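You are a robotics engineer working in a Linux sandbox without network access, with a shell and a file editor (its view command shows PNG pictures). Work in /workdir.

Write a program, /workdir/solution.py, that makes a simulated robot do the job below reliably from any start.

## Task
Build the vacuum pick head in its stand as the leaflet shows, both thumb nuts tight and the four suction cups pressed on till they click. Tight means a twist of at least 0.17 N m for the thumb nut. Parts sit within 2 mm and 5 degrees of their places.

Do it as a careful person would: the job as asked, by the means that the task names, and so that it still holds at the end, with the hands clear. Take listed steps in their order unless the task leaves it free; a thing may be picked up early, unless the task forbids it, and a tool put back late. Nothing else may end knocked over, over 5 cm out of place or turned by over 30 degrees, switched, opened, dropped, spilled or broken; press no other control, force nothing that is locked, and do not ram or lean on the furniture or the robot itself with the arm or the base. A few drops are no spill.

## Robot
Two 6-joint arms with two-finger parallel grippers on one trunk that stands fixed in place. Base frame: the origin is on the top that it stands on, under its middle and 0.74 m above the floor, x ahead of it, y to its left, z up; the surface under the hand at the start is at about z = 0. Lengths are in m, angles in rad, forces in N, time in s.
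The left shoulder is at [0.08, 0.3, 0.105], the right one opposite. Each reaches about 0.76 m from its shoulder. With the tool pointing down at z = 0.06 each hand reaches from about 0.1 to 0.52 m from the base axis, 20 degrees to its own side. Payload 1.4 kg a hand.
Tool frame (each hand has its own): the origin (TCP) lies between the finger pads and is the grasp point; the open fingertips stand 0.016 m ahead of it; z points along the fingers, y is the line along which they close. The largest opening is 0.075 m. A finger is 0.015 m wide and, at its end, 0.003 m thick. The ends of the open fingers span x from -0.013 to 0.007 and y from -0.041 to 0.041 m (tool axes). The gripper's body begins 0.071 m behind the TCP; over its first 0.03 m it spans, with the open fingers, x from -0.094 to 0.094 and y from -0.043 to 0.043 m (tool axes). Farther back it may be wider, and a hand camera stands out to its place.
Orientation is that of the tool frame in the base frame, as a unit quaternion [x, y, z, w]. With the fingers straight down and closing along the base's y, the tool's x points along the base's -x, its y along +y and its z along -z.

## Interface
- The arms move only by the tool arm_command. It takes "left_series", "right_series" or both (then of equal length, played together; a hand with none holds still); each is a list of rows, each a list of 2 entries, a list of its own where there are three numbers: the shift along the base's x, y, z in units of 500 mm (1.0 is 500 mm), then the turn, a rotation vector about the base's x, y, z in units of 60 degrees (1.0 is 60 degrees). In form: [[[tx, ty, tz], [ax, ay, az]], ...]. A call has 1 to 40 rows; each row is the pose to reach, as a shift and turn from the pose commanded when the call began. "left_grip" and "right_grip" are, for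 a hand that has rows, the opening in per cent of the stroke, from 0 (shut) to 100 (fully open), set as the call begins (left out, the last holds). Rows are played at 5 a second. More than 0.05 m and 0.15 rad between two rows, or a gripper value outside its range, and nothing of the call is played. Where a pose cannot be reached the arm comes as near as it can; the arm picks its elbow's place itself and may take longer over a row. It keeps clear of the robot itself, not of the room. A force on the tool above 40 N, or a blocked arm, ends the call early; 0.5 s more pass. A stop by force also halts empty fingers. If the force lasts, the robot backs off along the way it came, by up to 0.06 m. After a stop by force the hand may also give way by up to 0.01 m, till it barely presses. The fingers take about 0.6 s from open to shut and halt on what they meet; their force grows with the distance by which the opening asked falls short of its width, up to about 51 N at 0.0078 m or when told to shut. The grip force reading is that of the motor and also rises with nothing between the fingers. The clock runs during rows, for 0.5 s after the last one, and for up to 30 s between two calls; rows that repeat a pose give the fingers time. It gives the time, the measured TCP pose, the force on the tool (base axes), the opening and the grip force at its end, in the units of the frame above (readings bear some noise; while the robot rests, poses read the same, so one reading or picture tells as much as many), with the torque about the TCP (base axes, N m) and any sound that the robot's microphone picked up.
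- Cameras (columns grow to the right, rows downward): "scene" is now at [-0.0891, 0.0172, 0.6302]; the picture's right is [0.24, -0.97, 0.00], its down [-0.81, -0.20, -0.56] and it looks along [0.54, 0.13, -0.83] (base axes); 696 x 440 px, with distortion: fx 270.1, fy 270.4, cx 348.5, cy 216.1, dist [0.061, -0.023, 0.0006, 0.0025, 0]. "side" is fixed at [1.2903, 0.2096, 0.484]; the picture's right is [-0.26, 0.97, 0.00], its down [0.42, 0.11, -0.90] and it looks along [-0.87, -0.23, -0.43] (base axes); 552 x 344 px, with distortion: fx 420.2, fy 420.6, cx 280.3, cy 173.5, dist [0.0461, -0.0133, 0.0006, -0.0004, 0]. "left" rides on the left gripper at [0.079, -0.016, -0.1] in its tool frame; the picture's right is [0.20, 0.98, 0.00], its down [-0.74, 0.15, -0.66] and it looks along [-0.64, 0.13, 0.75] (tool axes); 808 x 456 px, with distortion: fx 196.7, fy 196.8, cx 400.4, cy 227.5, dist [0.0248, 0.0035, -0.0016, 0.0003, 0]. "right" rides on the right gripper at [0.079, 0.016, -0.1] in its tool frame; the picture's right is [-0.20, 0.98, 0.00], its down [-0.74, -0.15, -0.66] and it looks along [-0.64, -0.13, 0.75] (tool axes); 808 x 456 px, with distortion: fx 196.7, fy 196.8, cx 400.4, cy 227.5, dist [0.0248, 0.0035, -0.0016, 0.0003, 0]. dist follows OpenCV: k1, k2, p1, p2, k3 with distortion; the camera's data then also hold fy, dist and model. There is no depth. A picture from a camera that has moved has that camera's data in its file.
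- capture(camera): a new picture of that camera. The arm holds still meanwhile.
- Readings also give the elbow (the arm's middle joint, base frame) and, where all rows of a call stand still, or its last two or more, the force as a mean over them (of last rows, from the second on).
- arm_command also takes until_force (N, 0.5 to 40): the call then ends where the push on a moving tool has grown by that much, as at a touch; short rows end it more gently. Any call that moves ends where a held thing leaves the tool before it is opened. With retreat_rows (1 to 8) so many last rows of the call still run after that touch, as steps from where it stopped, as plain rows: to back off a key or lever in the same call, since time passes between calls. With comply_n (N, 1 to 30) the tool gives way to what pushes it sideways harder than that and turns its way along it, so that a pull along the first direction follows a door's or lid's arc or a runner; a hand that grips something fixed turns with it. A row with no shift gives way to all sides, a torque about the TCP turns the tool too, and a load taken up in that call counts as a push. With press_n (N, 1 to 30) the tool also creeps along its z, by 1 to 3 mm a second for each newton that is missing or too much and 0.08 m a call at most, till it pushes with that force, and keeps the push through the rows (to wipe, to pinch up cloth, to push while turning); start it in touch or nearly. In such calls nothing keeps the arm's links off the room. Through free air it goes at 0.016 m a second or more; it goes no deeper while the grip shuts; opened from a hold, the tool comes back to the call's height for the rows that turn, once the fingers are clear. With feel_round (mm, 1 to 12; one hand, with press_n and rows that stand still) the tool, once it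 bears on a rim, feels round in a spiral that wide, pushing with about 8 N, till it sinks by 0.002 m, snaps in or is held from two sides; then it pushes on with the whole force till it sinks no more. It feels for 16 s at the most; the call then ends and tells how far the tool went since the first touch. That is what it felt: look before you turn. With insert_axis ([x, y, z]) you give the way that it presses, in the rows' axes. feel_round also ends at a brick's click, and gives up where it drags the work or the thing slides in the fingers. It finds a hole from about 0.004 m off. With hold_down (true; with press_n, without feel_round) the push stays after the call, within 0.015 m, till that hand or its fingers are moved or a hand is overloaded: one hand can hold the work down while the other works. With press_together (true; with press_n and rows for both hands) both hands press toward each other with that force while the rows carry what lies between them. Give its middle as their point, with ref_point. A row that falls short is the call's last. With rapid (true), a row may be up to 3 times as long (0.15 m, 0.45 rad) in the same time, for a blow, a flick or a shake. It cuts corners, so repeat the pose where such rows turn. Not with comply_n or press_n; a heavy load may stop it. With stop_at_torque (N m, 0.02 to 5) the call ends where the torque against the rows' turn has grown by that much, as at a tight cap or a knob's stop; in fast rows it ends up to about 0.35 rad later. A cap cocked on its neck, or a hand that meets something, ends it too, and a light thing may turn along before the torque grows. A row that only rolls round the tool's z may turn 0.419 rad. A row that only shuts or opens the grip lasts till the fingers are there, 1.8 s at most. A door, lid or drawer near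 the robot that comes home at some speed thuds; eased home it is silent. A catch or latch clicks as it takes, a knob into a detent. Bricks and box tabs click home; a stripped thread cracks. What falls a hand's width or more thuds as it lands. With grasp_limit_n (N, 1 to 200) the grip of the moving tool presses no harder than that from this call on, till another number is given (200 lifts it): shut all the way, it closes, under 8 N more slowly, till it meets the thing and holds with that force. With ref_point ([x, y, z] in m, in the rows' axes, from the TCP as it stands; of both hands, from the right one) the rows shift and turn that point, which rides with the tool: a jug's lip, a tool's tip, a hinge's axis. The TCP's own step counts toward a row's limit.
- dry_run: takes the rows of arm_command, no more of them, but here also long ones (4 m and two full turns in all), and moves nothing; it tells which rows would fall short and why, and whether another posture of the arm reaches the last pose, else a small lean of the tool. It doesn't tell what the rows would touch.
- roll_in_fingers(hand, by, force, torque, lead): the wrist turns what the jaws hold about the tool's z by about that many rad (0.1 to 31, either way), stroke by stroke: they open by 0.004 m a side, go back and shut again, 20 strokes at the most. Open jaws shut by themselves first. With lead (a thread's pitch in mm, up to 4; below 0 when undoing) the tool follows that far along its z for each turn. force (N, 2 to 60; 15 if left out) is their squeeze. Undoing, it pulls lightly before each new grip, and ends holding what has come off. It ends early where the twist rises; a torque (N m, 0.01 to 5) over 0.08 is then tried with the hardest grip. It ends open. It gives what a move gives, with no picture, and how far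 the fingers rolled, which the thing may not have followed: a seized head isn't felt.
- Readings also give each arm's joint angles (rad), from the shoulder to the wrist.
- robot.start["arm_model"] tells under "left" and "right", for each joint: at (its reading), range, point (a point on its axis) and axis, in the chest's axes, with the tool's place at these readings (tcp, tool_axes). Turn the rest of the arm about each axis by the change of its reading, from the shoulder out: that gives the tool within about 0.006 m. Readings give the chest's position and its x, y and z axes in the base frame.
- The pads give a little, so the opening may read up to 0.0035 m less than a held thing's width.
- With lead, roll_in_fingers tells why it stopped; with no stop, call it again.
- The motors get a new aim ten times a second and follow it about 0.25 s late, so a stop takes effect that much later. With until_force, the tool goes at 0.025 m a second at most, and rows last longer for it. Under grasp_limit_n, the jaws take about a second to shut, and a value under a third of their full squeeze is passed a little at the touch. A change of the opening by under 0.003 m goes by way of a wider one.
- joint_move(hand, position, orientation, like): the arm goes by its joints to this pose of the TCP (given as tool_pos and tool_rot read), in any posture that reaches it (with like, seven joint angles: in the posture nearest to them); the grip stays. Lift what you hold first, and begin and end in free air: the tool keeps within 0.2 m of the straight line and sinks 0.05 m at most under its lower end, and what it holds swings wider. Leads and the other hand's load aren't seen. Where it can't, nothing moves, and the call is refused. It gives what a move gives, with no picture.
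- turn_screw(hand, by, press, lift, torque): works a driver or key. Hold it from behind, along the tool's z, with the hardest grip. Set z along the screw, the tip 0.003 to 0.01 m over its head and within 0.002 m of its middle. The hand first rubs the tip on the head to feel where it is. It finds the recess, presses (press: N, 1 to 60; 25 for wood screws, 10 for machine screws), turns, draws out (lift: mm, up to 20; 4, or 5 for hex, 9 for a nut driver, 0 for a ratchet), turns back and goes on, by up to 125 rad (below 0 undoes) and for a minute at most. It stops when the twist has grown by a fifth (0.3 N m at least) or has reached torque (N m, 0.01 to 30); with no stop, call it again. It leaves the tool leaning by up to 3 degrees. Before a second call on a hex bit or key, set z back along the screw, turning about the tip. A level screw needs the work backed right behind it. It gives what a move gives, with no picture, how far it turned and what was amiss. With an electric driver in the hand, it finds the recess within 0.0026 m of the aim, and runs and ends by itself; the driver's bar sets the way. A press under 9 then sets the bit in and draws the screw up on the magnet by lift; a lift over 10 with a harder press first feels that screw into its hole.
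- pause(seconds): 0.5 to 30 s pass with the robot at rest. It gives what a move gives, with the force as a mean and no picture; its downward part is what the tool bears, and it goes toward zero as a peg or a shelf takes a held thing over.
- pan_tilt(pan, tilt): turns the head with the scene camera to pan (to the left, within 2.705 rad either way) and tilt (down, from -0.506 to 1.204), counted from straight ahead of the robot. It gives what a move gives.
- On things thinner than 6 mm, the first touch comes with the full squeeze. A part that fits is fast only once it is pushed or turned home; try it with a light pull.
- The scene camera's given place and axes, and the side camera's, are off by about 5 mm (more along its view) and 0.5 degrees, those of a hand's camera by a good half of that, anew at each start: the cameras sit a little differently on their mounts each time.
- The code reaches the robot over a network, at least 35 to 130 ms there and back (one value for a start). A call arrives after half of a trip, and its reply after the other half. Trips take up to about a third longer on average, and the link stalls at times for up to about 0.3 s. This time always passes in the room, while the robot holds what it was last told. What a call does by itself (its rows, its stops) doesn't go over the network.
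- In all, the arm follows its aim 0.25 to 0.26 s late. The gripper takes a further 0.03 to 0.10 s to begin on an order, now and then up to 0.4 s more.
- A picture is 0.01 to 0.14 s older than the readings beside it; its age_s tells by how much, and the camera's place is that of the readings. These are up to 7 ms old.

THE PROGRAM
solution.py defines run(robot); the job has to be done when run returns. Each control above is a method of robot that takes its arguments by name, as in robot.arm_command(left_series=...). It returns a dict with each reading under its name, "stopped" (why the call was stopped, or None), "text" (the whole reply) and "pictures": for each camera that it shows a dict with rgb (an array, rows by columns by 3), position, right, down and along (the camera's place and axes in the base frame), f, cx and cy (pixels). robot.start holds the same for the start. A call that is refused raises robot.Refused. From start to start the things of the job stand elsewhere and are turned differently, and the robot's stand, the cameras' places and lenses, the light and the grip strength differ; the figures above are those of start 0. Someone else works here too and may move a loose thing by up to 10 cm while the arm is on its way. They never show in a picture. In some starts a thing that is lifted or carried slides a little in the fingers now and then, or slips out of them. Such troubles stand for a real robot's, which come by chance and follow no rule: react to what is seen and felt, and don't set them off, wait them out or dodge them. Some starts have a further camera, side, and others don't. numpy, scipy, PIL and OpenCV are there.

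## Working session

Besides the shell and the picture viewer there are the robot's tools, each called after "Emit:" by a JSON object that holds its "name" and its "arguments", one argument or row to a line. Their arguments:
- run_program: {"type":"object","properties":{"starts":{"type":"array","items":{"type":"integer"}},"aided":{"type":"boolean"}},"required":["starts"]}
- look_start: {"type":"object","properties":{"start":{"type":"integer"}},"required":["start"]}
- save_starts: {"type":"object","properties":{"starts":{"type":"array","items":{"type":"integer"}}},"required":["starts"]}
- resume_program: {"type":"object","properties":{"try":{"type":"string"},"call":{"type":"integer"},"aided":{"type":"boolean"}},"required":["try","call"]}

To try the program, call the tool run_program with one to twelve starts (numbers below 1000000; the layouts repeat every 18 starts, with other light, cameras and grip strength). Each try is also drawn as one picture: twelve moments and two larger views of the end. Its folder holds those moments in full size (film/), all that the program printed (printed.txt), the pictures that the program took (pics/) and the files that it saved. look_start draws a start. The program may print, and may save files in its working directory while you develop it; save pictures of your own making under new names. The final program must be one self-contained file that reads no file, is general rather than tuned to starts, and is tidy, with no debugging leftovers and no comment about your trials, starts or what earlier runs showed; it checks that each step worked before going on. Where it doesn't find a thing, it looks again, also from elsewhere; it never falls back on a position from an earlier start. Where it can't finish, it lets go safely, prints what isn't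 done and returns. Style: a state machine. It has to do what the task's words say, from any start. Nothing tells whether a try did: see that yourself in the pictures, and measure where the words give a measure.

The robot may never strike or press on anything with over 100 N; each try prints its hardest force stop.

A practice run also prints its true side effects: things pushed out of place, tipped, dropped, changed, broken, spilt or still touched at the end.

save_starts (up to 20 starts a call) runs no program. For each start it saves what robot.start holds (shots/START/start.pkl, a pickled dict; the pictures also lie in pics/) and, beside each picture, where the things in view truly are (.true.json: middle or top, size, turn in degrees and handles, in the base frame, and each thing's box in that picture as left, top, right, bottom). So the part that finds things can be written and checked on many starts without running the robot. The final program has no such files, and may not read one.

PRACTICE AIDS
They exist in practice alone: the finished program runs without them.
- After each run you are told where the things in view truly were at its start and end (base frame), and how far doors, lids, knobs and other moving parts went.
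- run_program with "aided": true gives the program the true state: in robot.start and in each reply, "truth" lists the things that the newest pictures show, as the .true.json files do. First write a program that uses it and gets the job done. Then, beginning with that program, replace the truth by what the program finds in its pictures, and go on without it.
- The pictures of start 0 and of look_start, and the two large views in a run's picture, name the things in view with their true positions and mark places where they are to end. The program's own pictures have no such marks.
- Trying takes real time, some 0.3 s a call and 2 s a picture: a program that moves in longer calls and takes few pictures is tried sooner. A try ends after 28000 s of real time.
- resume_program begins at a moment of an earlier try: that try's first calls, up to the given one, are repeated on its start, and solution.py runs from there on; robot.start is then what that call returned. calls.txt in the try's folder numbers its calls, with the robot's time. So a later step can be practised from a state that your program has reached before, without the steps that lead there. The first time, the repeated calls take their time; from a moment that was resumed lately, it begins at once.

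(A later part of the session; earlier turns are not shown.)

```bash
cd /workdir/dev; ls; cat parts.txt; wc -l p_*.py; cat p_grasp.py
```

```text
D.json
__pycache__
armerr.py
ba.py
ba0.pkl
ba1.pkl
ba2.py
base0.py
base1.py
build.py
ckpt.py
dev_tail.py
dims.py
fake.py
fing.py
fing2.py
h_cal.py
h_dry.py
h_nut.py
h_press.py
h_prof.py
h_step.py
lib.py
mock.py
models.py
old
ortho.py
ov.py
p_arm.py
p_fit.py
p_geom.py
p_grasp.py
p_hand.py
p_job.py
p_plan.py
p_shape.py
p_survey.py
p_things.py
p_view.py
p_world.py
parts.txt
t_c.py
t_cal.py
t_cal2.py
t_dry.py
t_dry2.py
t_far.py
t_far2.py
t_plan.py
t_prof.py
t_reach.py
t_step.py
t_step2.py
t_step3.py
t_stroke.py
t_survey.py
t_wall.py
t_way.py
util.py
p_geom
p_shape
p_view
p_fit
p_things
p_arm
p_survey
p_world
p_hand
p_plan
p_grasp
p_job
  123 p_arm.py
  127 p_fit.py
   87 p_geom.py
  158 p_grasp.py
  229 p_hand.py
  361 p_job.py
  107 p_plan.py
  115 p_shape.py
  111 p_survey.py
  119 p_things.py
   91 p_view.py
  168 p_world.py
 1796 total

# ---------------------------------------------------------------- ways to hold the parts

SPARE_OPENING, NUT_OPENING, STROKE_ANGLE = 0.012, 0.034, 170 * DEG
LEAST_COST = 0.55           # of being anywhere
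LIFT = {"bar": 0.04, "plate": 0.03, "stem": 0.036, "cup": 0.025, "nut": 0.025}      # how far a part is raised from its place
HOVER = {"bar": 0.03, "plate": 0.058, "stem": 0.03, "cup": 0.028, "nut": 0.025}     # how high it arrives over its seat


class Grasp:
    """A way to hold a part: where the fingertips pinch it (mm), and how the tool leans and turns on it."""

    def __init__(self, at, width, pitch, yaw=None, roll=0.0, flat=False, cost=0.0):
        self.at, self.width, self.pitch, self.yaw, self.roll = np.array(at) * MM, width * MM, pitch, yaw, roll
        self.flat, self.cost = flat, cost
        self.tip = np.array([1.5 + 5 * np.sin(pitch), 0, 14]) * MM

    def tool(self, part_pose, heading=None, taking=False):
        """The tool's pose on the part; on a round part it has the heading, in the base frame, that is given."""
        yaw = heading - yaw_of(part_pose) if self.yaw is None else self.yaw
        R = rot_z(yaw) @ rot_x(self.roll * taking) @ tool_axes(0, self.pitch)
        return part_pose @ pose(R, self.at - R @ self.tip)

    def above(self, tool, height, taking=False):
        """The tool's pose so high over the given one; a long part is approached and lifted along a slant."""
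        return shifted(tool, height * (UP - 0.4 * tool[:3, 2] * (1, 1, 0) * (taking and self.flat)))


class Hold(Grasp):
    """A grasp with the part as it truly sits in the fingers."""

    def __init__(self, grasp, part):
        self.__dict__.update(grasp.__dict__, part=part)

    def tool(self, part_pose, heading=None, taking=False):
        back = inverse(self.part.pose_on_parent())
        turn = 0.0 if heading is None else heading - heading_of(part_pose @ back)
        return part_pose @ pose(rot_z(turn)) @ back


def grasps_for(kind):
    pitches = np.r_[-25:51:5, 53:69:3] * DEG
    if kind in ROUND:
        height, width = {"stem": (15, 12), "cup": (8.5, 20), "nut": (6, 24)}[kind]
        grasps = [Grasp((0, 0, height), width, pitch, cost=1.5 * abs(pitch - 10 * DEG)) for pitch in pitches]
        return sorted(grasps, key=lambda grasp: grasp.cost)
    grasps = []
    for x, yaw, pitch in product((0, -20, 20, -40, 40, -55, 55, -70, 70, -80, 80, -90, 90), (0, np.pi), pitches):
        cost = abs(pitch - 10 * DEG) + abs(x) / 60
        if kind == "plate":
            grasps += [Grasp((x, 0, 3), 30, pitch, yaw, roll, True, cost + 4 * abs(roll)) for roll in np.r_[-30:31:10] * DEG]
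        else:
            heights = (6, 13, 16) if abs(x) < 50 else (13, 16)
            grasps += [Grasp((x, 0, z), 36, pitch, yaw, flat=True, cost=cost + (x / 70) ** 2 + (z - 6) ** 2 / 120) for z in heights]
    if kind == "bar":
        grasps += [Grasp((x, 0, BAR_HEIGHT + 5), 8, pitch, yaw, cost=4 + abs(pitch))
                   for x, yaw, pitch in product(STUDS, (-np.pi / 2, np.pi / 2), pitches[5:])]
    return sorted(grasps, key=lambda grasp: grasp.cost)


def strain_of(q):
    """A cost for a posture near the joints' limits, a straight elbow or a bent wrist."""
    return 0.03 / min((q - LOW).min(), (HIGH - q).min()) + 0.4 / (q[2] - 0.24) ** 2 + 0.1 * abs(q[5]) + 0.2 * abs(q[4] - np.pi / 2)


def headings_at(hand, point, step):
    out = point - base_of(hand.side)
    return np.arctan2(out[1], out[0]) + np.arange(-120, 121, step) * DEG


class Station:
    """A place where a hand takes or leaves a part, with the poses that the part may have there."""

    def __init__(self, hand, part, poses, taking):
        self.hand, self.part, self.poses, self.taking = hand, part, poses, taking
        self.room, self.lift = Room(hand, but=[part], parked=True), (LIFT if taking else HOVER)[part.kind]

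    def options(self, grasp):
        """The postures in reach with this grasp, the most comfortable first."""
        options = []
        for part_pose, heading in product(self.poses, [None] if grasp.yaw is not None else headings_at(self.hand, self.poses[0][:3, 3], 10)):
            tool = grasp.tool(part_pose, heading, self.taking)
            low = self.hand.joints_to(tool, 0.04)
            high = None if low is None else self.hand.joints_to(grasp.above(tool, self.lift, self.taking), 0.04)
            if high is not None:
                options.append((max(strain_of(low), strain_of(high)), part_pose, heading, tool, low, high))
        return sorted(options, key=lambda option: option[0])

    def best(self, grasp, limit=np.inf):
        """The cost, part pose and heading of the best way to be here with this grasp."""
        best, opening = (np.inf, None, None), grasp.width + SPARE_OPENING
        body = gripper_balls(self.hand.side, opening)[2 * len(FINGER_BALLS):]
        for cost, part_pose, heading, tool, low, high in self.options(grasp):
            if cost + 0.3 > min(best[0], limit):
                break
            if self.part.shape.gaps(moved_balls(inverse(part_pose) @ tool, body)).min() < 0.0005:
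                continue
            risk = self.room.risk(low, opening)
            if cost + risk < best[0]:
                best = min(best, (cost + max(risk, self.room.risk(high, opening)), part_pose, heading), key=lambda b: b[0])
        return best


class Carry:
    """The best hand and grasp for taking a part from where it is to one of some poses."""

    def __init__(self, world, part, goals):
        self.part, self.cost = part, np.inf
        for hand in world.hands.values():
            source, target = Station(hand, part, [part.pose()], True), Station(hand, part, goals, False)
            for grasp in grasps_for(part.kind):
                if grasp.cost + 2 * LEAST_COST > self.cost:
                    break
                taking, _, heading = source.best(grasp, self.cost - grasp.cost - LEAST_COST)
                cost = grasp.cost + taking
                if cost + LEAST_COST < self.cost:
                    cost += target.best(grasp, self.cost - cost)[0]
                if cost < self.cost:
                    self.cost, self.hand, self.grasp, self.heading = cost, hand, grasp, heading

    def tool(self, height=0.0):
        """The tool's pose for taking the part, or so high over it."""
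        return self.grasp.above(self.grasp.tool(self.part.pose(), self.heading, True), height, True)


class Strokes:
    """The best hand, lean and range of headings for turning a nut on its stud."""

    def __init__(self, world, nut, seat):
        self.nut, self.worth = nut, 0.0
        for hand, pitch in product(world.hands.values(), np.r_[0:56:5] * DEG):
            grasp = Grasp((0, 0, min(7 + 6 * pitch, 11.5)), 24, pitch)
            room, run, ease = Room(hand, but=[nut], parked=True), [], np.cos(pitch)
            for heading in headings_at(hand, seat[:3, 3], 5) if STROKE_ANGLE * ease > 1.2 * self.worth else ():
                q = hand.joints_to(grasp.tool(seat, heading), 0.05)
                cost = np.inf if q is None or q[2] < 0.72 else strain_of(q) + room.risk(q, NUT_OPENING)
                run = (run + [(heading, cost)])[-round(STROKE_ANGLE / (5 * DEG)) - 1:] if cost < 4 else []
                worth = (run[-1][0] - run[0][0]) * ease / (1 + 0.2 * np.mean([c for _, c in run])) if len(run) > 3 else 0
                if worth > self.worth:
                    self.worth, self.hand, self.grasp, self.first, self.last = worth, hand, grasp, run[-1][0], run[0][0]
                    self.easiest = min(run[3:], key=lambda item: item[1])[0]
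        if not self.worth:
            raise Trouble("no hand can turn the nut")

    def tool(self, heading, height=0.0):
        return shifted(self.grasp.tool(self.nut.pose(), heading), height * UP)

    def heading(self):
        return self.easiest + wrap(heading_of(self.hand.pose()) - self.easiest)

    def path(self, end, lead=0.0):
        """Readings for a swing round the nut to this heading, with the fingers following a thread of this lead."""
        start = self.heading()
        headings = np.linspace(start, end, int(abs(end - start) / 0.125) + 2)[1:]
        path = [self.hand.joints_to(self.tool(h, lead * (h - start) / (2 * np.pi)), 0.0) for h in headings]
        if any(q is None for q in path):
            raise Trouble("a stroke is out of reach")
        return path
```

```bash
cd /workdir/dev; cat p_job.py
```

```text
# ---------------------------------------------------------------- the job

SEARCH_ORDER = ("leaflet", "stand", "plate rest", "board", "block", "bar rest", "nut")
GRIP = {"bar": 200, "plate": 200, "stem": 30, "cup": 25, "nut": 30}                 # newtons
ENTRY = {"bar": 10, "plate": 42, "stem": SPIGOT, "cup": 10, "nut": 7}               # how high over its seat a part first meets it
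LEADING = {"bar": [(-90, 0, 0), (90, 0, 0)], "plate": [(-60, 0, 0), (60, 0, 0)],    # the points of it that have to line up
           "stem": [(0, 0, -SPIGOT)], "cup": [(0, 0, 0)], "nut": [(0, 0, 0)]}
PLATE_TOP = BAR_HEIGHT + FLANGE + PLATE_HEIGHT


class Seat:
    """A place for a part on another thing, or on the table."""

    def __init__(self, parent, local):
        self.parent, self.local = parent, local

    def pose(self):
        return self.local if self.parent is None else self.parent.pose() @ self.local

    def turned(self):
        return Seat(self.parent, self.local @ pose(rot_z(np.pi)))


class Job:
    """The state machine: each state is a method that returns the name of the next."""

    def __init__(self, robot):
        self.world = World(robot)
        self.seated, self.run_down, self.tight, self.troubles = [], [], [], 0
        self.hand = self.part = self.carry = self.hold = self.seat = self.heading = self.strokes = None

    def step(self, state):
        try:
            return getattr(self, state)()
        except (Trouble, self.world.robot.Refused) as trouble:
            print(f"{state}: {trouble}")
            self.troubles += 1
            return "recover"

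    # Finding the things.

    def fold(self, hand, goal):
        count = int(np.abs(goal - hand.q).max() / 0.1) + 2
        hand.follow(list(np.linspace(hand.q, goal, count)[1:]), hold=3)

    def prepare(self):
        world = self.world
        for hand in world.hands.values():
            hand.calibrate(world.view(hand.side))
        for hand in world.hands.values():
            hand.take_command()
            self.fold(hand, np.r_[hand.q[0], PARKED["right"][1:]])
        self.fold(world.hands["left"], PARKED["left"])
        return "survey"

    def survey(self):
        world = self.world
        world.call("pan_tilt", pan=0.15, tilt=1.03)
        view = world.view("scene")
        world.hide_robot(view, view.told)
        overview = Overview(view, view.told)
        for kind in SEARCH_ORDER:
            found = []
            for score, *guess in overview.candidates(kind, 3):
                at, support = overview.refine(kind, *guess)
                found.append((score + support, score, support, at))
            for total, score, support, at in sorted(found, key=lambda f: -f[0])[:2 if kind == "nut" else 1]:
                print(" ", kind, round(score, 2), round(support, 2), at)
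                thing = world.add(kind, None, flat_pose(*at), spread_of(9, 1.0 * (kind != "nut"), 0, 0))
                for load, along, z in LOADS[kind]:
                    world.add(load, thing, place(along, z), spread_of(0.3, 0.3 * (load not in ROUND), 0, 0))
                overview.cover(kind, flat_pose(*at))
        return "choose"

    # Deciding what comes next.

    def done(self, kind):
        return [part for part in self.seated if part.kind == kind]

    def free_places(self, kind, places, height):
        """The seats along the bar that have no such part yet, the farthest from the robot first."""
        bar = self.world.one("bar")
        seats = [Seat(bar, place(x, height)) for x in places]
        seats = [s for s in seats if all(norm((part.pose() - s.pose())[:2, 3]) > 0.01 for part in self.done(kind))]
        return sorted(seats, key=lambda seat: -norm(seat.pose()[:2, 3] - (0, -0.1)))

    def choose(self):
        """The leaflet's order; the plate rocks on the stems, so both nuts are run down before either is tightened."""
        world, nuts = self.world, self.done("nut")
        if not self.done("bar"):
            return self.plan("bar", Seat(world.one("stand"), place(0, POCKET_FLOOR)))
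        if len(self.done("stem")) < 4:
            return self.plan("stem", self.free_places("stem", HOLES, BAR_HEIGHT)[0])
        if not self.done("plate"):
            return self.plan("plate", Seat(world.one("bar"), place(0, BAR_HEIGHT + FLANGE)))
        waiting = [nut for nut in nuts if nut not in self.run_down]
        if not waiting and len(nuts) < 2:
            return self.plan("nut", self.free_places("nut", STUDS, PLATE_TOP + THREAD_START)[-1])
        if len(self.tight) < 2:
            self.part = (waiting or [nut for nut in nuts if nut not in self.tight])[-1]
            return "reach_nut"
        if len(self.done("cup")) < 4:
            return self.plan("cup", self.free_places("cup", HOLES, BAR_HEIGHT + STEM_BODY)[0])
        return "finish"

    def plan(self, kind, seat):
        """Picks the part of this kind that is easiest to carry to the seat."""
        goals = [seat.pose()] if kind in ROUND else [seat.pose(), seat.turned().pose()]
        carries = []
        for part in self.world.all(kind):
            if part not in self.seated and all(carry.cost > 3 for carry in carries):
                carries.append(Carry(self.world, part, goals))
        carry = min(carries, key=lambda c: c.cost)
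        if carry.cost == np.inf:
            raise Trouble(f"no hand can carry the {kind}")
        self.carry, self.hand, self.part, self.seat = carry, carry.hand, carry.part, seat
        g = carry.grasp
        print("carry", kind, carry.hand.side, round(carry.cost, 2), g.at, round(g.pitch / DEG), g.yaw, g.roll, carry.heading)
        return "take"

    # Moving a part.

    def see(self, thing, doubt=4):
        if not self.world.look(self.hand, thing, doubt):
            raise Trouble(f"the {thing.kind} isn't where it was thought to be")

    def line_up(self, thing, goal, points, tolerance):
        """Looks and corrects till these points of the tool are at their places at the goal."""
        hand = self.hand
        for _ in range(4):
            self.see(thing)
            if hand.off(goal(), points) < tolerance:
                return
            hand.settle(goal(), points, 0.7 * tolerance, 4)
        if hand.off(goal(), points) > tolerance + 0.001:
            raise Trouble("the hand doesn't come to its place")

    def pinch(self, width, force):
        self.hand.grip(0, force, 5)
        if not width - 0.005 < self.hand.width < width + 0.004:
            raise Trouble("the fingers don't hold the part as they should")

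    def take(self):
        world, hand, part, carry = self.world, self.hand, self.part, self.carry
        grasp, lift, opening = carry.grasp, LIFT[part.kind], carry.grasp.width + SPARE_OPENING
        park(world.other(hand))
        high = hand.joints_to(carry.tool(0.065), 0.04)
        clear = high is not None and Room(hand).risk(high, opening) < 1.5
        travel(hand, high if clear else hand.joints_to(carry.tool(lift)), opening)
        part.root().doubt(2)
        self.see(part, 12)
        if clear:
            hand.move(carry.tool(lift - 0.003), 0.06)
            self.see(part)
        hand.settle(carry.tool(lift - 0.006), [grasp.tip], 0.002, 2)
        hand.move(carry.tool(0.001))
        self.line_up(part, carry.tool, [grasp.tip], 0.0012)
        self.pinch(grasp.width, GRIP[part.kind])
        world.look(hand, part, 0)
        self.attach()
        hand.move(grasp.above(hand.pose(), lift, True))
        part.doubt(0.5)
        self.see(part)
        return "bring"

    def attach(self):
        """The part now goes with the hand; the pads have squared it and drawn it to their middle."""
        hand, part, grasp = self.hand, self.part, self.carry.grasp
        local = inverse(hand.pose()) @ part.pose()
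        across = local[:3, 1] * np.sign(local[1, 1]) if grasp.flat else np.array([0, 1.0, 0]) - local[1, 2] * local[:3, 2]
        R = rot_of(np.cross(across / norm(across), (0, 1, 0))) @ local[:3, :3]
        part.put(hand, pose(R, apply(local, grasp.at) * (1, 0, 1) - R @ grasp.at), np.zeros(6))
        part.doubt(1)
        hand.held, hand.weight, self.hold = part, WEIGHTS[part.kind], Hold(grasp, part)

    def goal(self, height=0.0):
        """The tool's pose that has the held part so high over its seat."""
        return shifted(self.hold.tool(self.seat.pose(), self.heading), height * UP)

    def points(self):
        return apply(self.part.pose_on_parent(), np.array(LEADING[self.part.kind]) * MM)

    def heights(self):
        return self.hand.miss(self.goal(), self.points())[:, 2]

    def bring(self):
        hand, part, seat = self.hand, self.part, self.seat
        poses = [seat.pose()] if part.kind in ROUND else [seat.pose(), seat.turned().pose()]
        cost, best, self.heading = Station(hand, part, poses, False).best(self.hold)
        if cost == np.inf:
            raise Trouble(f"the {part.kind} can't be brought to its seat as it is held")
        self.seat = seat if best is poses[0] else seat.turned()
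        travel(hand, hand.joints_to(self.goal(HOVER[part.kind])))
        part.doubt(0.5)
        if seat.parent.kind == "bar":
            seat.parent.doubt(0.4)
        self.see(part)
        hand.move(self.goal(ENTRY[part.kind] * MM + 0.007))
        self.see(part)
        return "insert"

    def insert(self):
        hand, entry = self.hand, ENTRY[self.part.kind] * MM
        for _ in range(3):
            hand.nudge(self.goal(entry + 0.004), self.points())
            self.line_up(self.part, lambda: self.goal(entry + 0.003), self.points(), 0.0009)
            if self.lower(0.008 if self.part.kind == "cup" else 0.002):
                return "press" if self.part.kind == "cup" else "release"
            hand.move(self.goal(entry + 0.007))
            self.part.doubt(1)
            self.see(self.part)
        raise Trouble(f"the {self.part.kind} doesn't go into its seat")

    def push(self, force, step=0.004, sway=(0, 0)):
        """One step down with this force behind it; gives how far the part sank."""
        hand, before = self.hand, self.heights().mean()
        effort = np.r_[sway, -force] @ hand.slopes(self.points().mean(0))[:3]
        hand.move(self.goal(before - step), 0.02, learn=False, effort=effort, hold=1)
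        print("   push", force, sway, (self.heights() / MM).round(1))
        return before - self.heights().mean()

    def lower(self, home):
        """Lets the part down; where it catches, pushes harder and sways it. Says whether it got so near to its seat."""
        caught = 0
        for _ in range(30):
            sway = 1.5 * rot_z(caught * np.pi / 2)[:2, 0] * (caught > 2)
            if self.push(2 * min(caught, 3), sway=sway.round(1)) < 0.001:
                caught += 1
                if caught > 6 or caught > 1 and self.heights().max() < home - 0.0005:
                    break
        self.part.doubt(0.5)
        self.world.look(self.hand)
        print("  depth", (self.heights() / MM).round(1))
        return self.heights().max() < home

    def press(self):
        for force in (6, 9, 12, 15, 18, 21, 24, 27, 30):
            self.push(force, 0.002)
            if "click" in self.world.reply["text"]:
                return "release"
        raise Trouble("the cup doesn't click")

    def release(self):
        world, hand, part, seat = self.world, self.hand, self.part, self.seat
        hand.weight = 0.0
        hand.follow([hand.q + hand.slack], hold=0, learn=False)
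        hand.grip(hand.width + SPARE_OPENING, 200, 3)
        hand.held = None
        part.put(seat.parent, seat.local, spread_of(1.0, 0.5, 1.5, 1))
        world.look(hand, part, 0)
        hand.move(shifted(hand.pose(), HOVER[part.kind] * UP))
        self.see(part, 0)
        error = world.belief.x[part.slot]
        print("seated", part.kind, error * 1000)
        if abs(error[2]) > 0.004 or norm(error[3:5]) > 8 * DEG:
            raise Trouble(f"the {part.kind} hasn't stayed in its seat")
        play = flat_pose(error[0], error[1], error[5]) if part.kind == "bar" else pose()
        part.put(seat.parent, seat.local @ play, spread_of(0.4, 0.15, 0.6 if part.kind == "nut" else 0.1, 0.1))
        self.seated.append(part)
        hand.shunned = []
        return "choose"

    # Turning the nuts.

    def clearance(self):
        """How high the nut stands over the plate."""
        return self.part.pose_on_parent()[2, 3] - PLATE_TOP * MM

    def reach_nut(self):
        world, nut = self.world, self.part
        strokes = self.strokes = Strokes(world, nut, shifted(nut.pose(), -self.clearance() * UP))
        hand = self.hand = strokes.hand
        print("strokes", hand.side, round(strokes.grasp.pitch / DEG), round(strokes.first / DEG), round(strokes.last / DEG), round(strokes.easiest / DEG))
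        park(world.other(hand))
        travel(hand, hand.joints_to(strokes.tool(strokes.easiest, 0.022)), NUT_OPENING)
        self.see(nut, 0)
        hand.settle(strokes.tool(strokes.easiest, 0.018), [strokes.grasp.tip], 0.002, 2)
        hand.move(strokes.tool(strokes.easiest, 0.001))
        self.line_up(nut, lambda: strokes.tool(strokes.easiest), [strokes.grasp.tip], 0.0015)
        return "tighten" if nut in self.run_down else "screw"

    def swing_to(self, heading):
        """Takes the open fingers round the nut."""
        hand, strokes = self.hand, self.strokes
        hand.grip(NUT_OPENING, 200, 1)
        hand.follow(strokes.path(heading), hold=1)
        hand.settle(strokes.tool(heading), [strokes.grasp.tip], 0.0025, 2, 1)

    def stroke(self, angle):
        """Grips the nut and turns it by this angle at most; says whether it turned freely."""
        hand, nut, strokes = self.hand, self.part, self.strokes
        self.swing_to(min(strokes.first, max(strokes.last + angle, strokes.easiest + angle / 2)))
        self.pinch(0.024, 20)
        start = strokes.heading()
        free = hand.follow(strokes.path(max(start - angle, strokes.last), THREAD_LEAD * MM), hold=1, learn=False, stop_at_torque=0.2)
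        nut.local = shifted(nut.local, THREAD_LEAD * MM * (strokes.heading() - start) / (2 * np.pi) * UP)
        self.world.belief.loosen(nut.slot[2:3], [0.06 * MM])
        print("   stroke", free, round((start - strokes.heading()) / DEG), round(self.clearance() / MM, 2))
        return free

    def screw(self):
        """Runs the nut down till it is just clear of the plate."""
        turned = 0.0
        for _ in range(90):
            angle = (self.clearance() - 0.0008) / (THREAD_LEAD * MM) * 2 * np.pi
            if angle < 0.5:
                self.run_down.append(self.part)
                return "tighten" if len(self.run_down) == 2 else "leave_nut"
            free = self.stroke(angle)
            turned += min(angle, self.strokes.first - self.strokes.last)
            if not free or turned > min(5.0, angle - 0.5):
                self.see(self.part, 0)
                turned = 0.0
        raise Trouble("the nut doesn't go down")

    def tighten(self):
        for _ in range(24):
            if not self.stroke(np.pi) and self.twist():
                self.tight.append(self.part)
                return "leave_nut"
        raise Trouble("the nut doesn't get tight")

    def twist(self):
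        """Twists the nut with a known torque and a firm grip; says whether it holds against that."""
        hand, strokes = self.hand, self.strokes
        self.swing_to(strokes.easiest)
        self.pinch(0.024, 45)
        for torque in (0.05, 0.1, 0.15, 0.2, 0.25, 0.3, 0.35, 0.4, 0.4):
            before = strokes.heading()
            path = [hand.joints_to(pose(rot_z(-0.005) @ hand.pose()[:3, :3], self.part.pose()[:3, 3] + rot_z(-0.005) @ (hand.pose() - self.part.pose())[:3, 3]), 0.0)]
            hand.follow(path, hold=2, learn=False, effort=-torque * hand.slopes(strokes.grasp.tip)[5])
            print("   twist", torque, round((before - strokes.heading()) / DEG, 1))
            if strokes.easiest - strokes.heading() > 15 * DEG:
                return False
        return before - strokes.heading() < 1.0 * DEG

    def leave_nut(self):
        hand, strokes = self.hand, self.strokes
        hand.follow([hand.q + hand.slack], hold=0, learn=False)
        self.swing_to(strokes.easiest)
        hand.move(strokes.tool(strokes.easiest, 0.022))
        self.see(self.part, 0)
        print("nut at", round(self.clearance() / MM, 2))
        return "choose"

    # When something has gone wrong.

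    def recover(self):
        return None

    def finish(self):
        for hand in self.world.hands.values():
            park(hand)
        return None


def run(robot):
    job, state = Job(robot), "prepare"
    while state:
        state = job.step(state)
```

```bash
cd /workdir/dev; cat p_hand.py p_world.py
```

```text
# ---------------------------------------------------------------- moving a hand

OFFSET_SPREAD = np.array([0.012, 0.012, 0.012, 0.03, 0.035, 0.06])      # of the motors' zeros
WANDER_SPREAD = np.array([0.0015, 0.0013, 0.0013, 0.004, 0.0025, 0.0025])   # of what changes with the posture
BACKLASH = np.array([0.002, 0, 0, 0, 0.002, 0.0025])
STIFFNESS = np.array([80.0, 80, 80, 10, 10, 10])
FRICTION = np.array([0.0048, 0.0055, 0.003, 0.0085, 0.0117, 0.0107])    # as the lag that overcomes it
LOADED_FRICTION = np.array([0.0017, 0.0017, 0.0018, 0.007, 0.007, 0.007])     # the same, for each N m
SCATTER = np.array([0.002, 0.003, 0.0045, 0.0035, 0.002, 0.002])        # of where a joint comes to rest
JOINT_SETS = [np.flatnonzero(bits) for bits in np.mgrid[(slice(2),) * 6].reshape(6, -1).T[1:]]


class Trouble(Exception):
    """A step that didn't work."""


class Lag:
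    """What has been learnt of each soft joint's bias and friction, beyond their usual values."""

    def __init__(self):
        self.state = np.zeros((6, 2))
        self.cov = np.tile(np.diag([0.003, 0.002]) ** 2, (6, 1, 1))

    def fade(self, keep):
        self.state *= keep
        self.cov = keep ** 2 * self.cov + (1 - keep ** 2) * Lag().cov

    def learn(self, joint, direction, miss):
        row, cov = np.array([1, direction]), self.cov[joint]
        gain = cov @ row / (row @ cov @ row + SCATTER[joint] ** 2)
        self.state[joint] = np.clip(self.state[joint] + gain * np.clip(miss, -0.012, 0.012), (-0.02, -0.006), (0.02, 0.008))
        self.cov[joint] = cov - np.outer(gain, row @ cov)


class Hand:
    """One arm: where it truly is, and moves that make up for its soft joints."""

    def __init__(self, world, side):
        self.world, self.side, belief = world, side, world.belief
        self.foot_slot = belief.add(spread_of(3, 0.1, 2, 0.9))
        self.offset_slot, self.wander_slot = belief.add(OFFSET_SPREAD), belief.add(WANDER_SPREAD)
        self.mount_slot = belief.add(spread_of(2.3, 0.25))
        self.slots = np.r_[self.foot_slot, self.offset_slot, self.wander_slot, self.mount_slot]
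        self.nominal_mount = camera_mount(side)
        self.q, self.slack = np.delete(world.reply[side + "_joint angles"], 2), np.zeros(6)
        self.aim, self.aim_known, self.lag = self.q.copy(), False, Lag()
        self.held, self.weight, self.shunned = None, 0.0, []
        self.read(world.reply)

    # Where it is.

    def read(self, reply):
        self.width, self.force = reply[self.side + "_width"], np.array(reply[self.side + "_contact_force"])
        self.moment = np.array(reply[self.side + "_moment"])
        q = np.delete(reply[self.side + "_joint angles"], 2)
        J = jacobian(self.side, q)[:3]
        miss = reply[self.side + "_tool_pos"] - forward(self.side, q)[:3, 3]
        self.set_joints(q + J.T @ np.linalg.solve(J @ J.T + 0.01 * np.eye(3), miss))

    def read_camera(self, view):
        q = joints_for(self.side, view.told @ inverse(self.nominal_mount), -0.1)
        if q is not None and np.abs(q - self.q).max() < 0.05:
            self.set_joints(q)

    def set_joints(self, q):
        step, belief = np.abs(q - self.q).max(), self.world.belief
        self.slack = np.clip(self.slack - (q - self.q), -BACKLASH, BACKLASH)
        belief.fade(self.wander_slot, np.exp(-step / 0.1), WANDER_SPREAD)
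        belief.loosen(self.offset_slot, 0.3 * WANDER_SPREAD * np.sqrt(step))
        self.lag.fade(np.exp(-step / 1.5))
        self.q = q

    def errors(self, x):
        x = self.world.belief.x if x is None else x
        base = pose(p=base_of(self.side))
        return base @ small_pose(x[self.foot_slot]) @ inverse(base), x[self.offset_slot] + x[self.wander_slot]

    def pose(self, x=None):
        foot, offsets = self.errors(x)
        return foot @ forward(self.side, self.q + self.slack + offsets)

    def pose_at(self, q):
        foot, offsets = self.errors(None)
        return foot @ forward(self.side, q + offsets)

    def joints_to(self, T, margin=0.02):
        """The readings at which the tool truly has this pose, or None."""
        foot, offsets = self.errors(None)
        q = joints_for(self.side, inverse(foot) @ T, margin - 0.1)
        if q is None or (q - offsets < LOW + margin).any() or (q - offsets > HIGH - margin).any() or q[2] < 0.3 + 2 * margin:
            return None
        return q - offsets

    def mount(self, x=None):
        return self.nominal_mount @ small_pose((self.world.belief.x if x is None else x)[self.mount_slot])

    def camera(self):
        return self.pose() @ self.mount()

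    def calibrate(self, view):
        """Finds how the camera sits on the gripper from the outline of the open fingers."""
        belief = self.world.belief
        fit = Fit(view, [gripper_shape(self.width)], lambda x: [inverse(self.mount(x))], belief.x, belief.cov,
                  active=self.mount_slot)
        if fit.support()[0] > 0.7:
            belief.x, belief.cov = fit.x, fit.cov
        return fit.support()[0] > 0.7

    def slopes(self, point, q=None):
        """How a point of the tool shifts, and the tool turns, with each joint."""
        q = (self.q if q is None else q) + self.errors(None)[1]
        J, lever = jacobian(self.side, q), forward(self.side, q)[:3, :3] @ point
        return np.vstack([J[:3] + np.cross(J[3:].T, lever).T, J[3:]])

    def miss(self, T, points):
        """How far these points of the tool are from where they would be at pose T."""
        return apply(self.pose(), points) - apply(T, points)

    # How it moves.

    def leads(self, q, effort=None):
        """How far each aim must lead its joint to bear the load and give an effort, and to overcome friction."""
        torques = np.zeros(6) if effort is None else effort.copy()
        if self.weight:
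            torques += self.weight * self.slopes(self.held.pose_on_parent()[:3, 3], q)[2]
        friction = FRICTION + LOADED_FRICTION * np.abs(torques + own_torques(self.side, q))
        return torques / STIFFNESS + self.lag.state[:, 0], friction + self.lag.state[:, 1]

    def take_command(self):
        """Makes the pose that the arm is commanded to known exactly."""
        T = forward(self.side, self.aim)
        self.world.call("joint_move", hand=self.side, position=T[:3, 3].tolist(),
                        orientation=Rotation.from_matrix(T[:3, :3]).as_quat().tolist(), like=np.insert(self.aim, 2, 0).tolist())
        self.aim_known = True

    def rows(self, aims):
        start = forward(self.side, self.aim)
        steps = [difference(forward(self.side, aim), start) for aim in aims]
        return [[(s[:3] / 0.5).tolist(), (s[3:] / (60 * DEG)).tolist()] for s in steps]

    def send(self, aims, width=None, **options):
        """Plays these aims of the joints as rows; says whether they were played without the stop that was asked for."""
        fine, last = [], self.aim
        for aim in aims:
            aim = np.clip(aim, LOW + 0.005, HIGH - 0.005)
            aim[2] = max(aim[2], 0.27)
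            step = difference(forward(self.side, aim), forward(self.side, last))
            count = int(max(norm(step[:3]) / 0.042, norm(step[3:]) / 0.14)) + 1
            fine += list(np.linspace(last, aim, count + 1)[1:])
            last = aim
        if width is not None:
            options[self.side + "_grip"] = float(np.clip(100 * width / STROKE, 0, 100))
        for first in range(0, len(fine), 40):
            options[self.side + "_series"] = self.rows(fine[first:first + 40])
            reply = self.world.call("arm_command", **options)
            self.aim = fine[first:first + 40][-1]
            if reply["stopped"] or "out of reach" in reply["text"]:
                self.aim, self.aim_known = self.q.copy(), False
                if "torque grew" in reply["text"]:
                    return False
                raise Trouble(reply["stopped"] or "the arm can't get there")
        return True

    def follow(self, path, hold=2, learn=True, effort=None, **options):
        """Leads the joints along a path of readings, each aim ahead of its joint by the friction."""
        start, last, aims = self.q, self.q + self.slack, []
        bias, friction = self.leads(self.q, effort)
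        direction = np.clip((self.aim - self.q - bias) / friction, -0.8, 0.8)
        travel, slack = np.zeros(6), self.slack
        for q in path:
            step = q - last
            direction = np.clip(direction + step / 0.0005, -1, 1)
            travel = np.where(step * travel >= 0, travel + step, step)
            slack = np.clip(slack - step, -BACKLASH, BACKLASH)
            bias, friction = self.leads(q, effort)
            aims.append(q - slack + bias + friction * direction)
            last = q
        if not self.send(aims + aims[-1:] * hold, **options):
            return False
        for j in np.flatnonzero(np.abs(travel) > 0.0015) if learn else ():
            side = np.sign(travel[j])
            miss = self.aim[j] - self.q[j] - bias[j] - friction[j] * side
            if (self.q[j] - start[j]) * side > 0.005 or miss * side > 0:
                self.lag.learn(j, side, miss)
        return True

    def line(self, T, speed=0.04):
        """Readings along the straight way to a true pose."""
        start = self.pose()
        way = difference(T, start)
        count = int(max(norm(way[:3]) / (0.2 * speed), norm(way[3:]) / 0.1)) + 1
        path = [self.joints_to(pose(rot_of(t * way[3:]) @ start[:3, :3], start[:3, 3] + t * way[:3]), 0.0)
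                for t in np.linspace(0, 1, count + 1)[1:]]
        if any(q is None for q in path):
            raise Trouble("a pose is out of reach")
        return path

    def move(self, T, speed=0.04, **options):
        return self.follow(self.line(T, speed), **options)

    def nudge(self, T, points, height=0.4, lever=0.04, **options):
        """A short move towards pose T by just those joints that bring these points of the tool nearest to their places.

        An error in height counts by the given share, and one in angle as if at the lever's end."""
        weights = np.tile([1, 1, height], len(points)) / np.sqrt(len(points))
        slopes = [self.slopes(point) for point in points]
        A = np.vstack([weights[:, None] * np.vstack([J[:3] for J in slopes]), lever * slopes[0][3:]])
        wanted = np.r_[-weights * self.miss(T, points).ravel(), lever * difference(T, self.pose())[3:]]
        scatter, options_left = ((A * SCATTER) ** 2).sum(0), []
        for joints in JOINT_SETS:
            step = np.zeros(6)
            step[joints] = np.linalg.solve(A[:, joints].T @ A[:, joints] + 0.0003 * np.eye(len(joints)), A[:, joints].T @ wanted)
            options_left.append((norm(A @ step - wanted) ** 2 + 0.6 * scatter[joints].sum(), step))
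        step = min(options_left, key=lambda option: option[0])[1]
        return self.follow([self.q + self.slack + step], hold=1, **options)

    def off(self, T, points, height=0.4):
        return np.linalg.norm(self.miss(T, points) * (1, 1, height), axis=1).max()

    def settle(self, T, points, tolerance, tries=5, height=0.4):
        """Moves in free air till these points of the tool are within the tolerance of their places at pose T."""
        for _ in range(tries):
            if self.off(T, points, height) < tolerance:
                return True
            self.nudge(T, points, height)
        return self.off(T, points, height) < tolerance

    def grip(self, width, force=200, rows=4):
        self.send([self.aim] * rows, width, grasp_limit_n=force)

# ---------------------------------------------------------------- what is believed about the world

def spread_of(shift, turn, height=None, tilt=None):
    """Standard deviations of a pose's six errors, from millimetres and degrees."""
    height, tilt = shift if height is None else height, turn if tilt is None else tilt
    return np.array([shift * MM, shift * MM, height * MM, tilt * DEG, tilt * DEG, turn * DEG])


class Belief:
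    """Mean and covariance of all the small errors: those of the arms, the cameras and the things' places."""

    def __init__(self):
        self.x, self.cov = np.zeros(0), np.zeros((0, 0))

    def add(self, spread):
        slot = len(self.x) + np.arange(len(spread))
        self.x, self.cov = np.pad(self.x, (0, len(spread))), np.pad(self.cov, (0, len(spread)))
        self.loosen(slot, spread)
        return slot

    def loosen(self, slot, spread):
        self.cov[slot, slot] += np.square(spread)

    def fade(self, slot, keep, spread):
        """Keeps only this share of what is known of these errors, whose usual size is the spread."""
        self.x[slot] *= keep
        self.cov[slot, :] *= keep
        self.cov[:, slot] *= keep
        self.loosen(slot, np.sqrt(1 - keep ** 2) * np.asarray(spread))


class Thing:
    """A thing that stands on the table (no parent), lies on another thing or is held by a hand."""

    def __init__(self, belief, kind, parent, local, spread):
        self.belief, self.kind, self.slot = belief, kind, belief.add(np.zeros(6))
        self.put(parent, local, spread)

    @property
    def shape(self):
        return SHAPES[self.kind]

    def put(self, parent, local, spread):
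        self.parent, self.local = parent, local
        self.belief.fade(self.slot, 0, spread)

    def pose_on_parent(self, x=None):
        return self.local @ small_pose((self.belief.x if x is None else x)[self.slot])

    def pose(self, x=None):
        local = self.pose_on_parent(x)
        return local if self.parent is None else self.parent.pose(x) @ local

    def doubt(self, amount):
        """Allows for the thing having shifted by about so many millimetres, in the ways that are open to it."""
        if isinstance(self.parent, Hand):
            pads = inverse(self.pose_on_parent()) @ pose(p=(2 * MM, 0, 6 * MM))
            ways = np.block([[pads[:3, :3], np.cross(pads[:3, 3], pads[:3, :3].T).T], [np.zeros((3, 3)), pads[:3, :3]]])
            ways = ways * amount * np.r_[np.array([1, 0.2, 1]) * MM, np.array([0.4, PIVOTS[self.kind], 0.4]) * DEG]
            self.belief.cov[np.ix_(self.slot, self.slot)] += ways @ ways.T
        else:
            self.belief.loosen(self.slot, amount * spread_of(1, 0.5 * (self.kind not in ROUND), 0, 0))

    def root(self):
        return self.parent.root() if isinstance(self.parent, Thing) else self

    def balls(self):
        """Balls that fill the thing, in its own frame."""
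        balls = [(x, y, z, r) for x, y, z0, z1, r in self.shape.cylinders for z in np.linspace(min(z0 + r, z1), max(z1 - r, z0), 3)]
        for lo, hi in self.shape.boxes:
            r = min(hi - lo) / 2
            balls += [(x, y, lo[2] + r, r) for x in np.linspace(lo[0] + r, hi[0] - r, 12) for y in (lo[1] + r, hi[1] - r)]
        return np.array(balls)


class World:
    """The things and the hands, and what the pictures tell about their places."""

    def __init__(self, robot):
        self.robot, self.belief, self.things = robot, Belief(), []
        self.reply = robot.start
        self.hands = {side: Hand(self, side) for side in SIDE}

    def all(self, kind):
        return [thing for thing in self.things if thing.kind == kind]

    def one(self, kind):
        return next(iter(self.all(kind)), None)

    def add(self, kind, parent, local, spread):
        self.things.append(Thing(self.belief, kind, parent, local, spread))
        return self.things[-1]

    def other(self, hand):
        return self.hands["left" if hand.side == "right" else "right"]

    def call(self, name, **arguments):
        self.reply = getattr(self.robot, name)(**arguments)
        for hand in self.hands.values():
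            hand.read(self.reply)
        return self.reply

    def view(self, camera):
        return View(self.robot.capture(camera=camera)["pictures"][camera])

    def hide_robot(self, view, camera, but=None):
        for hand in self.hands.values():
            balls = arm_balls(hand.side, hand.q, hand.width)
            view.hide_balls(moved_balls(inverse(camera), balls[0] if hand is but else np.vstack(balls)))
        view.hide_balls(moved_balls(inverse(camera), MAST_BALLS))

    def look(self, hand, thing=None, doubt=4):
        """Takes a picture with the hand's camera, corrects the belief by it and says whether it shows the thing.

        Where the thing's outline is found only in part, it is sought farther off too."""
        view, belief = self.view(hand.side), self.belief
        hand.read_camera(view)
        self.hide_robot(view, hand.camera(), but=hand)
        sight, thing = Sight(self, hand, view), thing or hand.held
        if thing is not None and doubt and sight.support(thing) < 0.8:
            cov = belief.cov.copy()
            (thing if thing is hand.held else thing.root()).doubt(doubt)
            wider, belief.cov = Sight(self, hand, view), cov
            if wider.support(thing) > sight.support(thing) + 0.12:
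                sight = wider
        self.sight, shown = sight, thing is None or sight.support(thing) > 0.45
        if shown and sight.fit.support()[0] > 0.45:
            belief.x, belief.cov = sight.fit.x, sight.fit.cov
        return shown

    def solids(self, but=()):
        """The things that stand still, for working out clearances."""
        return [(thing.shape, inverse(thing.pose()), SIZES.get(thing.kind, 0.15))
                for thing in self.things if thing not in but and not isinstance(thing.parent, Hand)]


class Sight:
    """One picture of a hand's camera, fitted to the things near it."""

    def __init__(self, world, hand, view):
        self.view, belief = view, world.belief
        eye = hand.camera()[:3, 3]
        self.things = [t for t in world.things if norm(t.pose()[:3, 3] - eye) < 0.5 and t.parent is not world.other(hand)]
        shapes = [thing.shape for thing in self.things] + [gripper_shape(hand.width)]
        used = [k for k, thing in enumerate(self.things) if thing.kind != "leaflet"]
        groups = [world.things.index(thing.root()) for thing in self.things] + [-1]
        slots = [hand.slots]
        for thing in self.things:
            while isinstance(thing, Thing):
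                slots.append(thing.slot)
                thing = thing.parent

        def poses_of(x):
            tool = inverse(hand.mount(x))
            known = {hand: tool, None: tool @ inverse(hand.pose(x))}

            def seen(thing):
                if thing not in known:
                    known[thing] = seen(thing.parent) @ thing.pose_on_parent(x)
                return known[thing]
            return [seen(thing) for thing in self.things] + [tool]

        self.fit = Fit(view, shapes, poses_of, belief.x, belief.cov, used, groups, np.unique(np.concatenate(slots)))

    def support(self, thing):
        """The share of this thing's outline that was found."""
        return self.fit.support([k for k, other in enumerate(self.things) if other is thing])[0]
```

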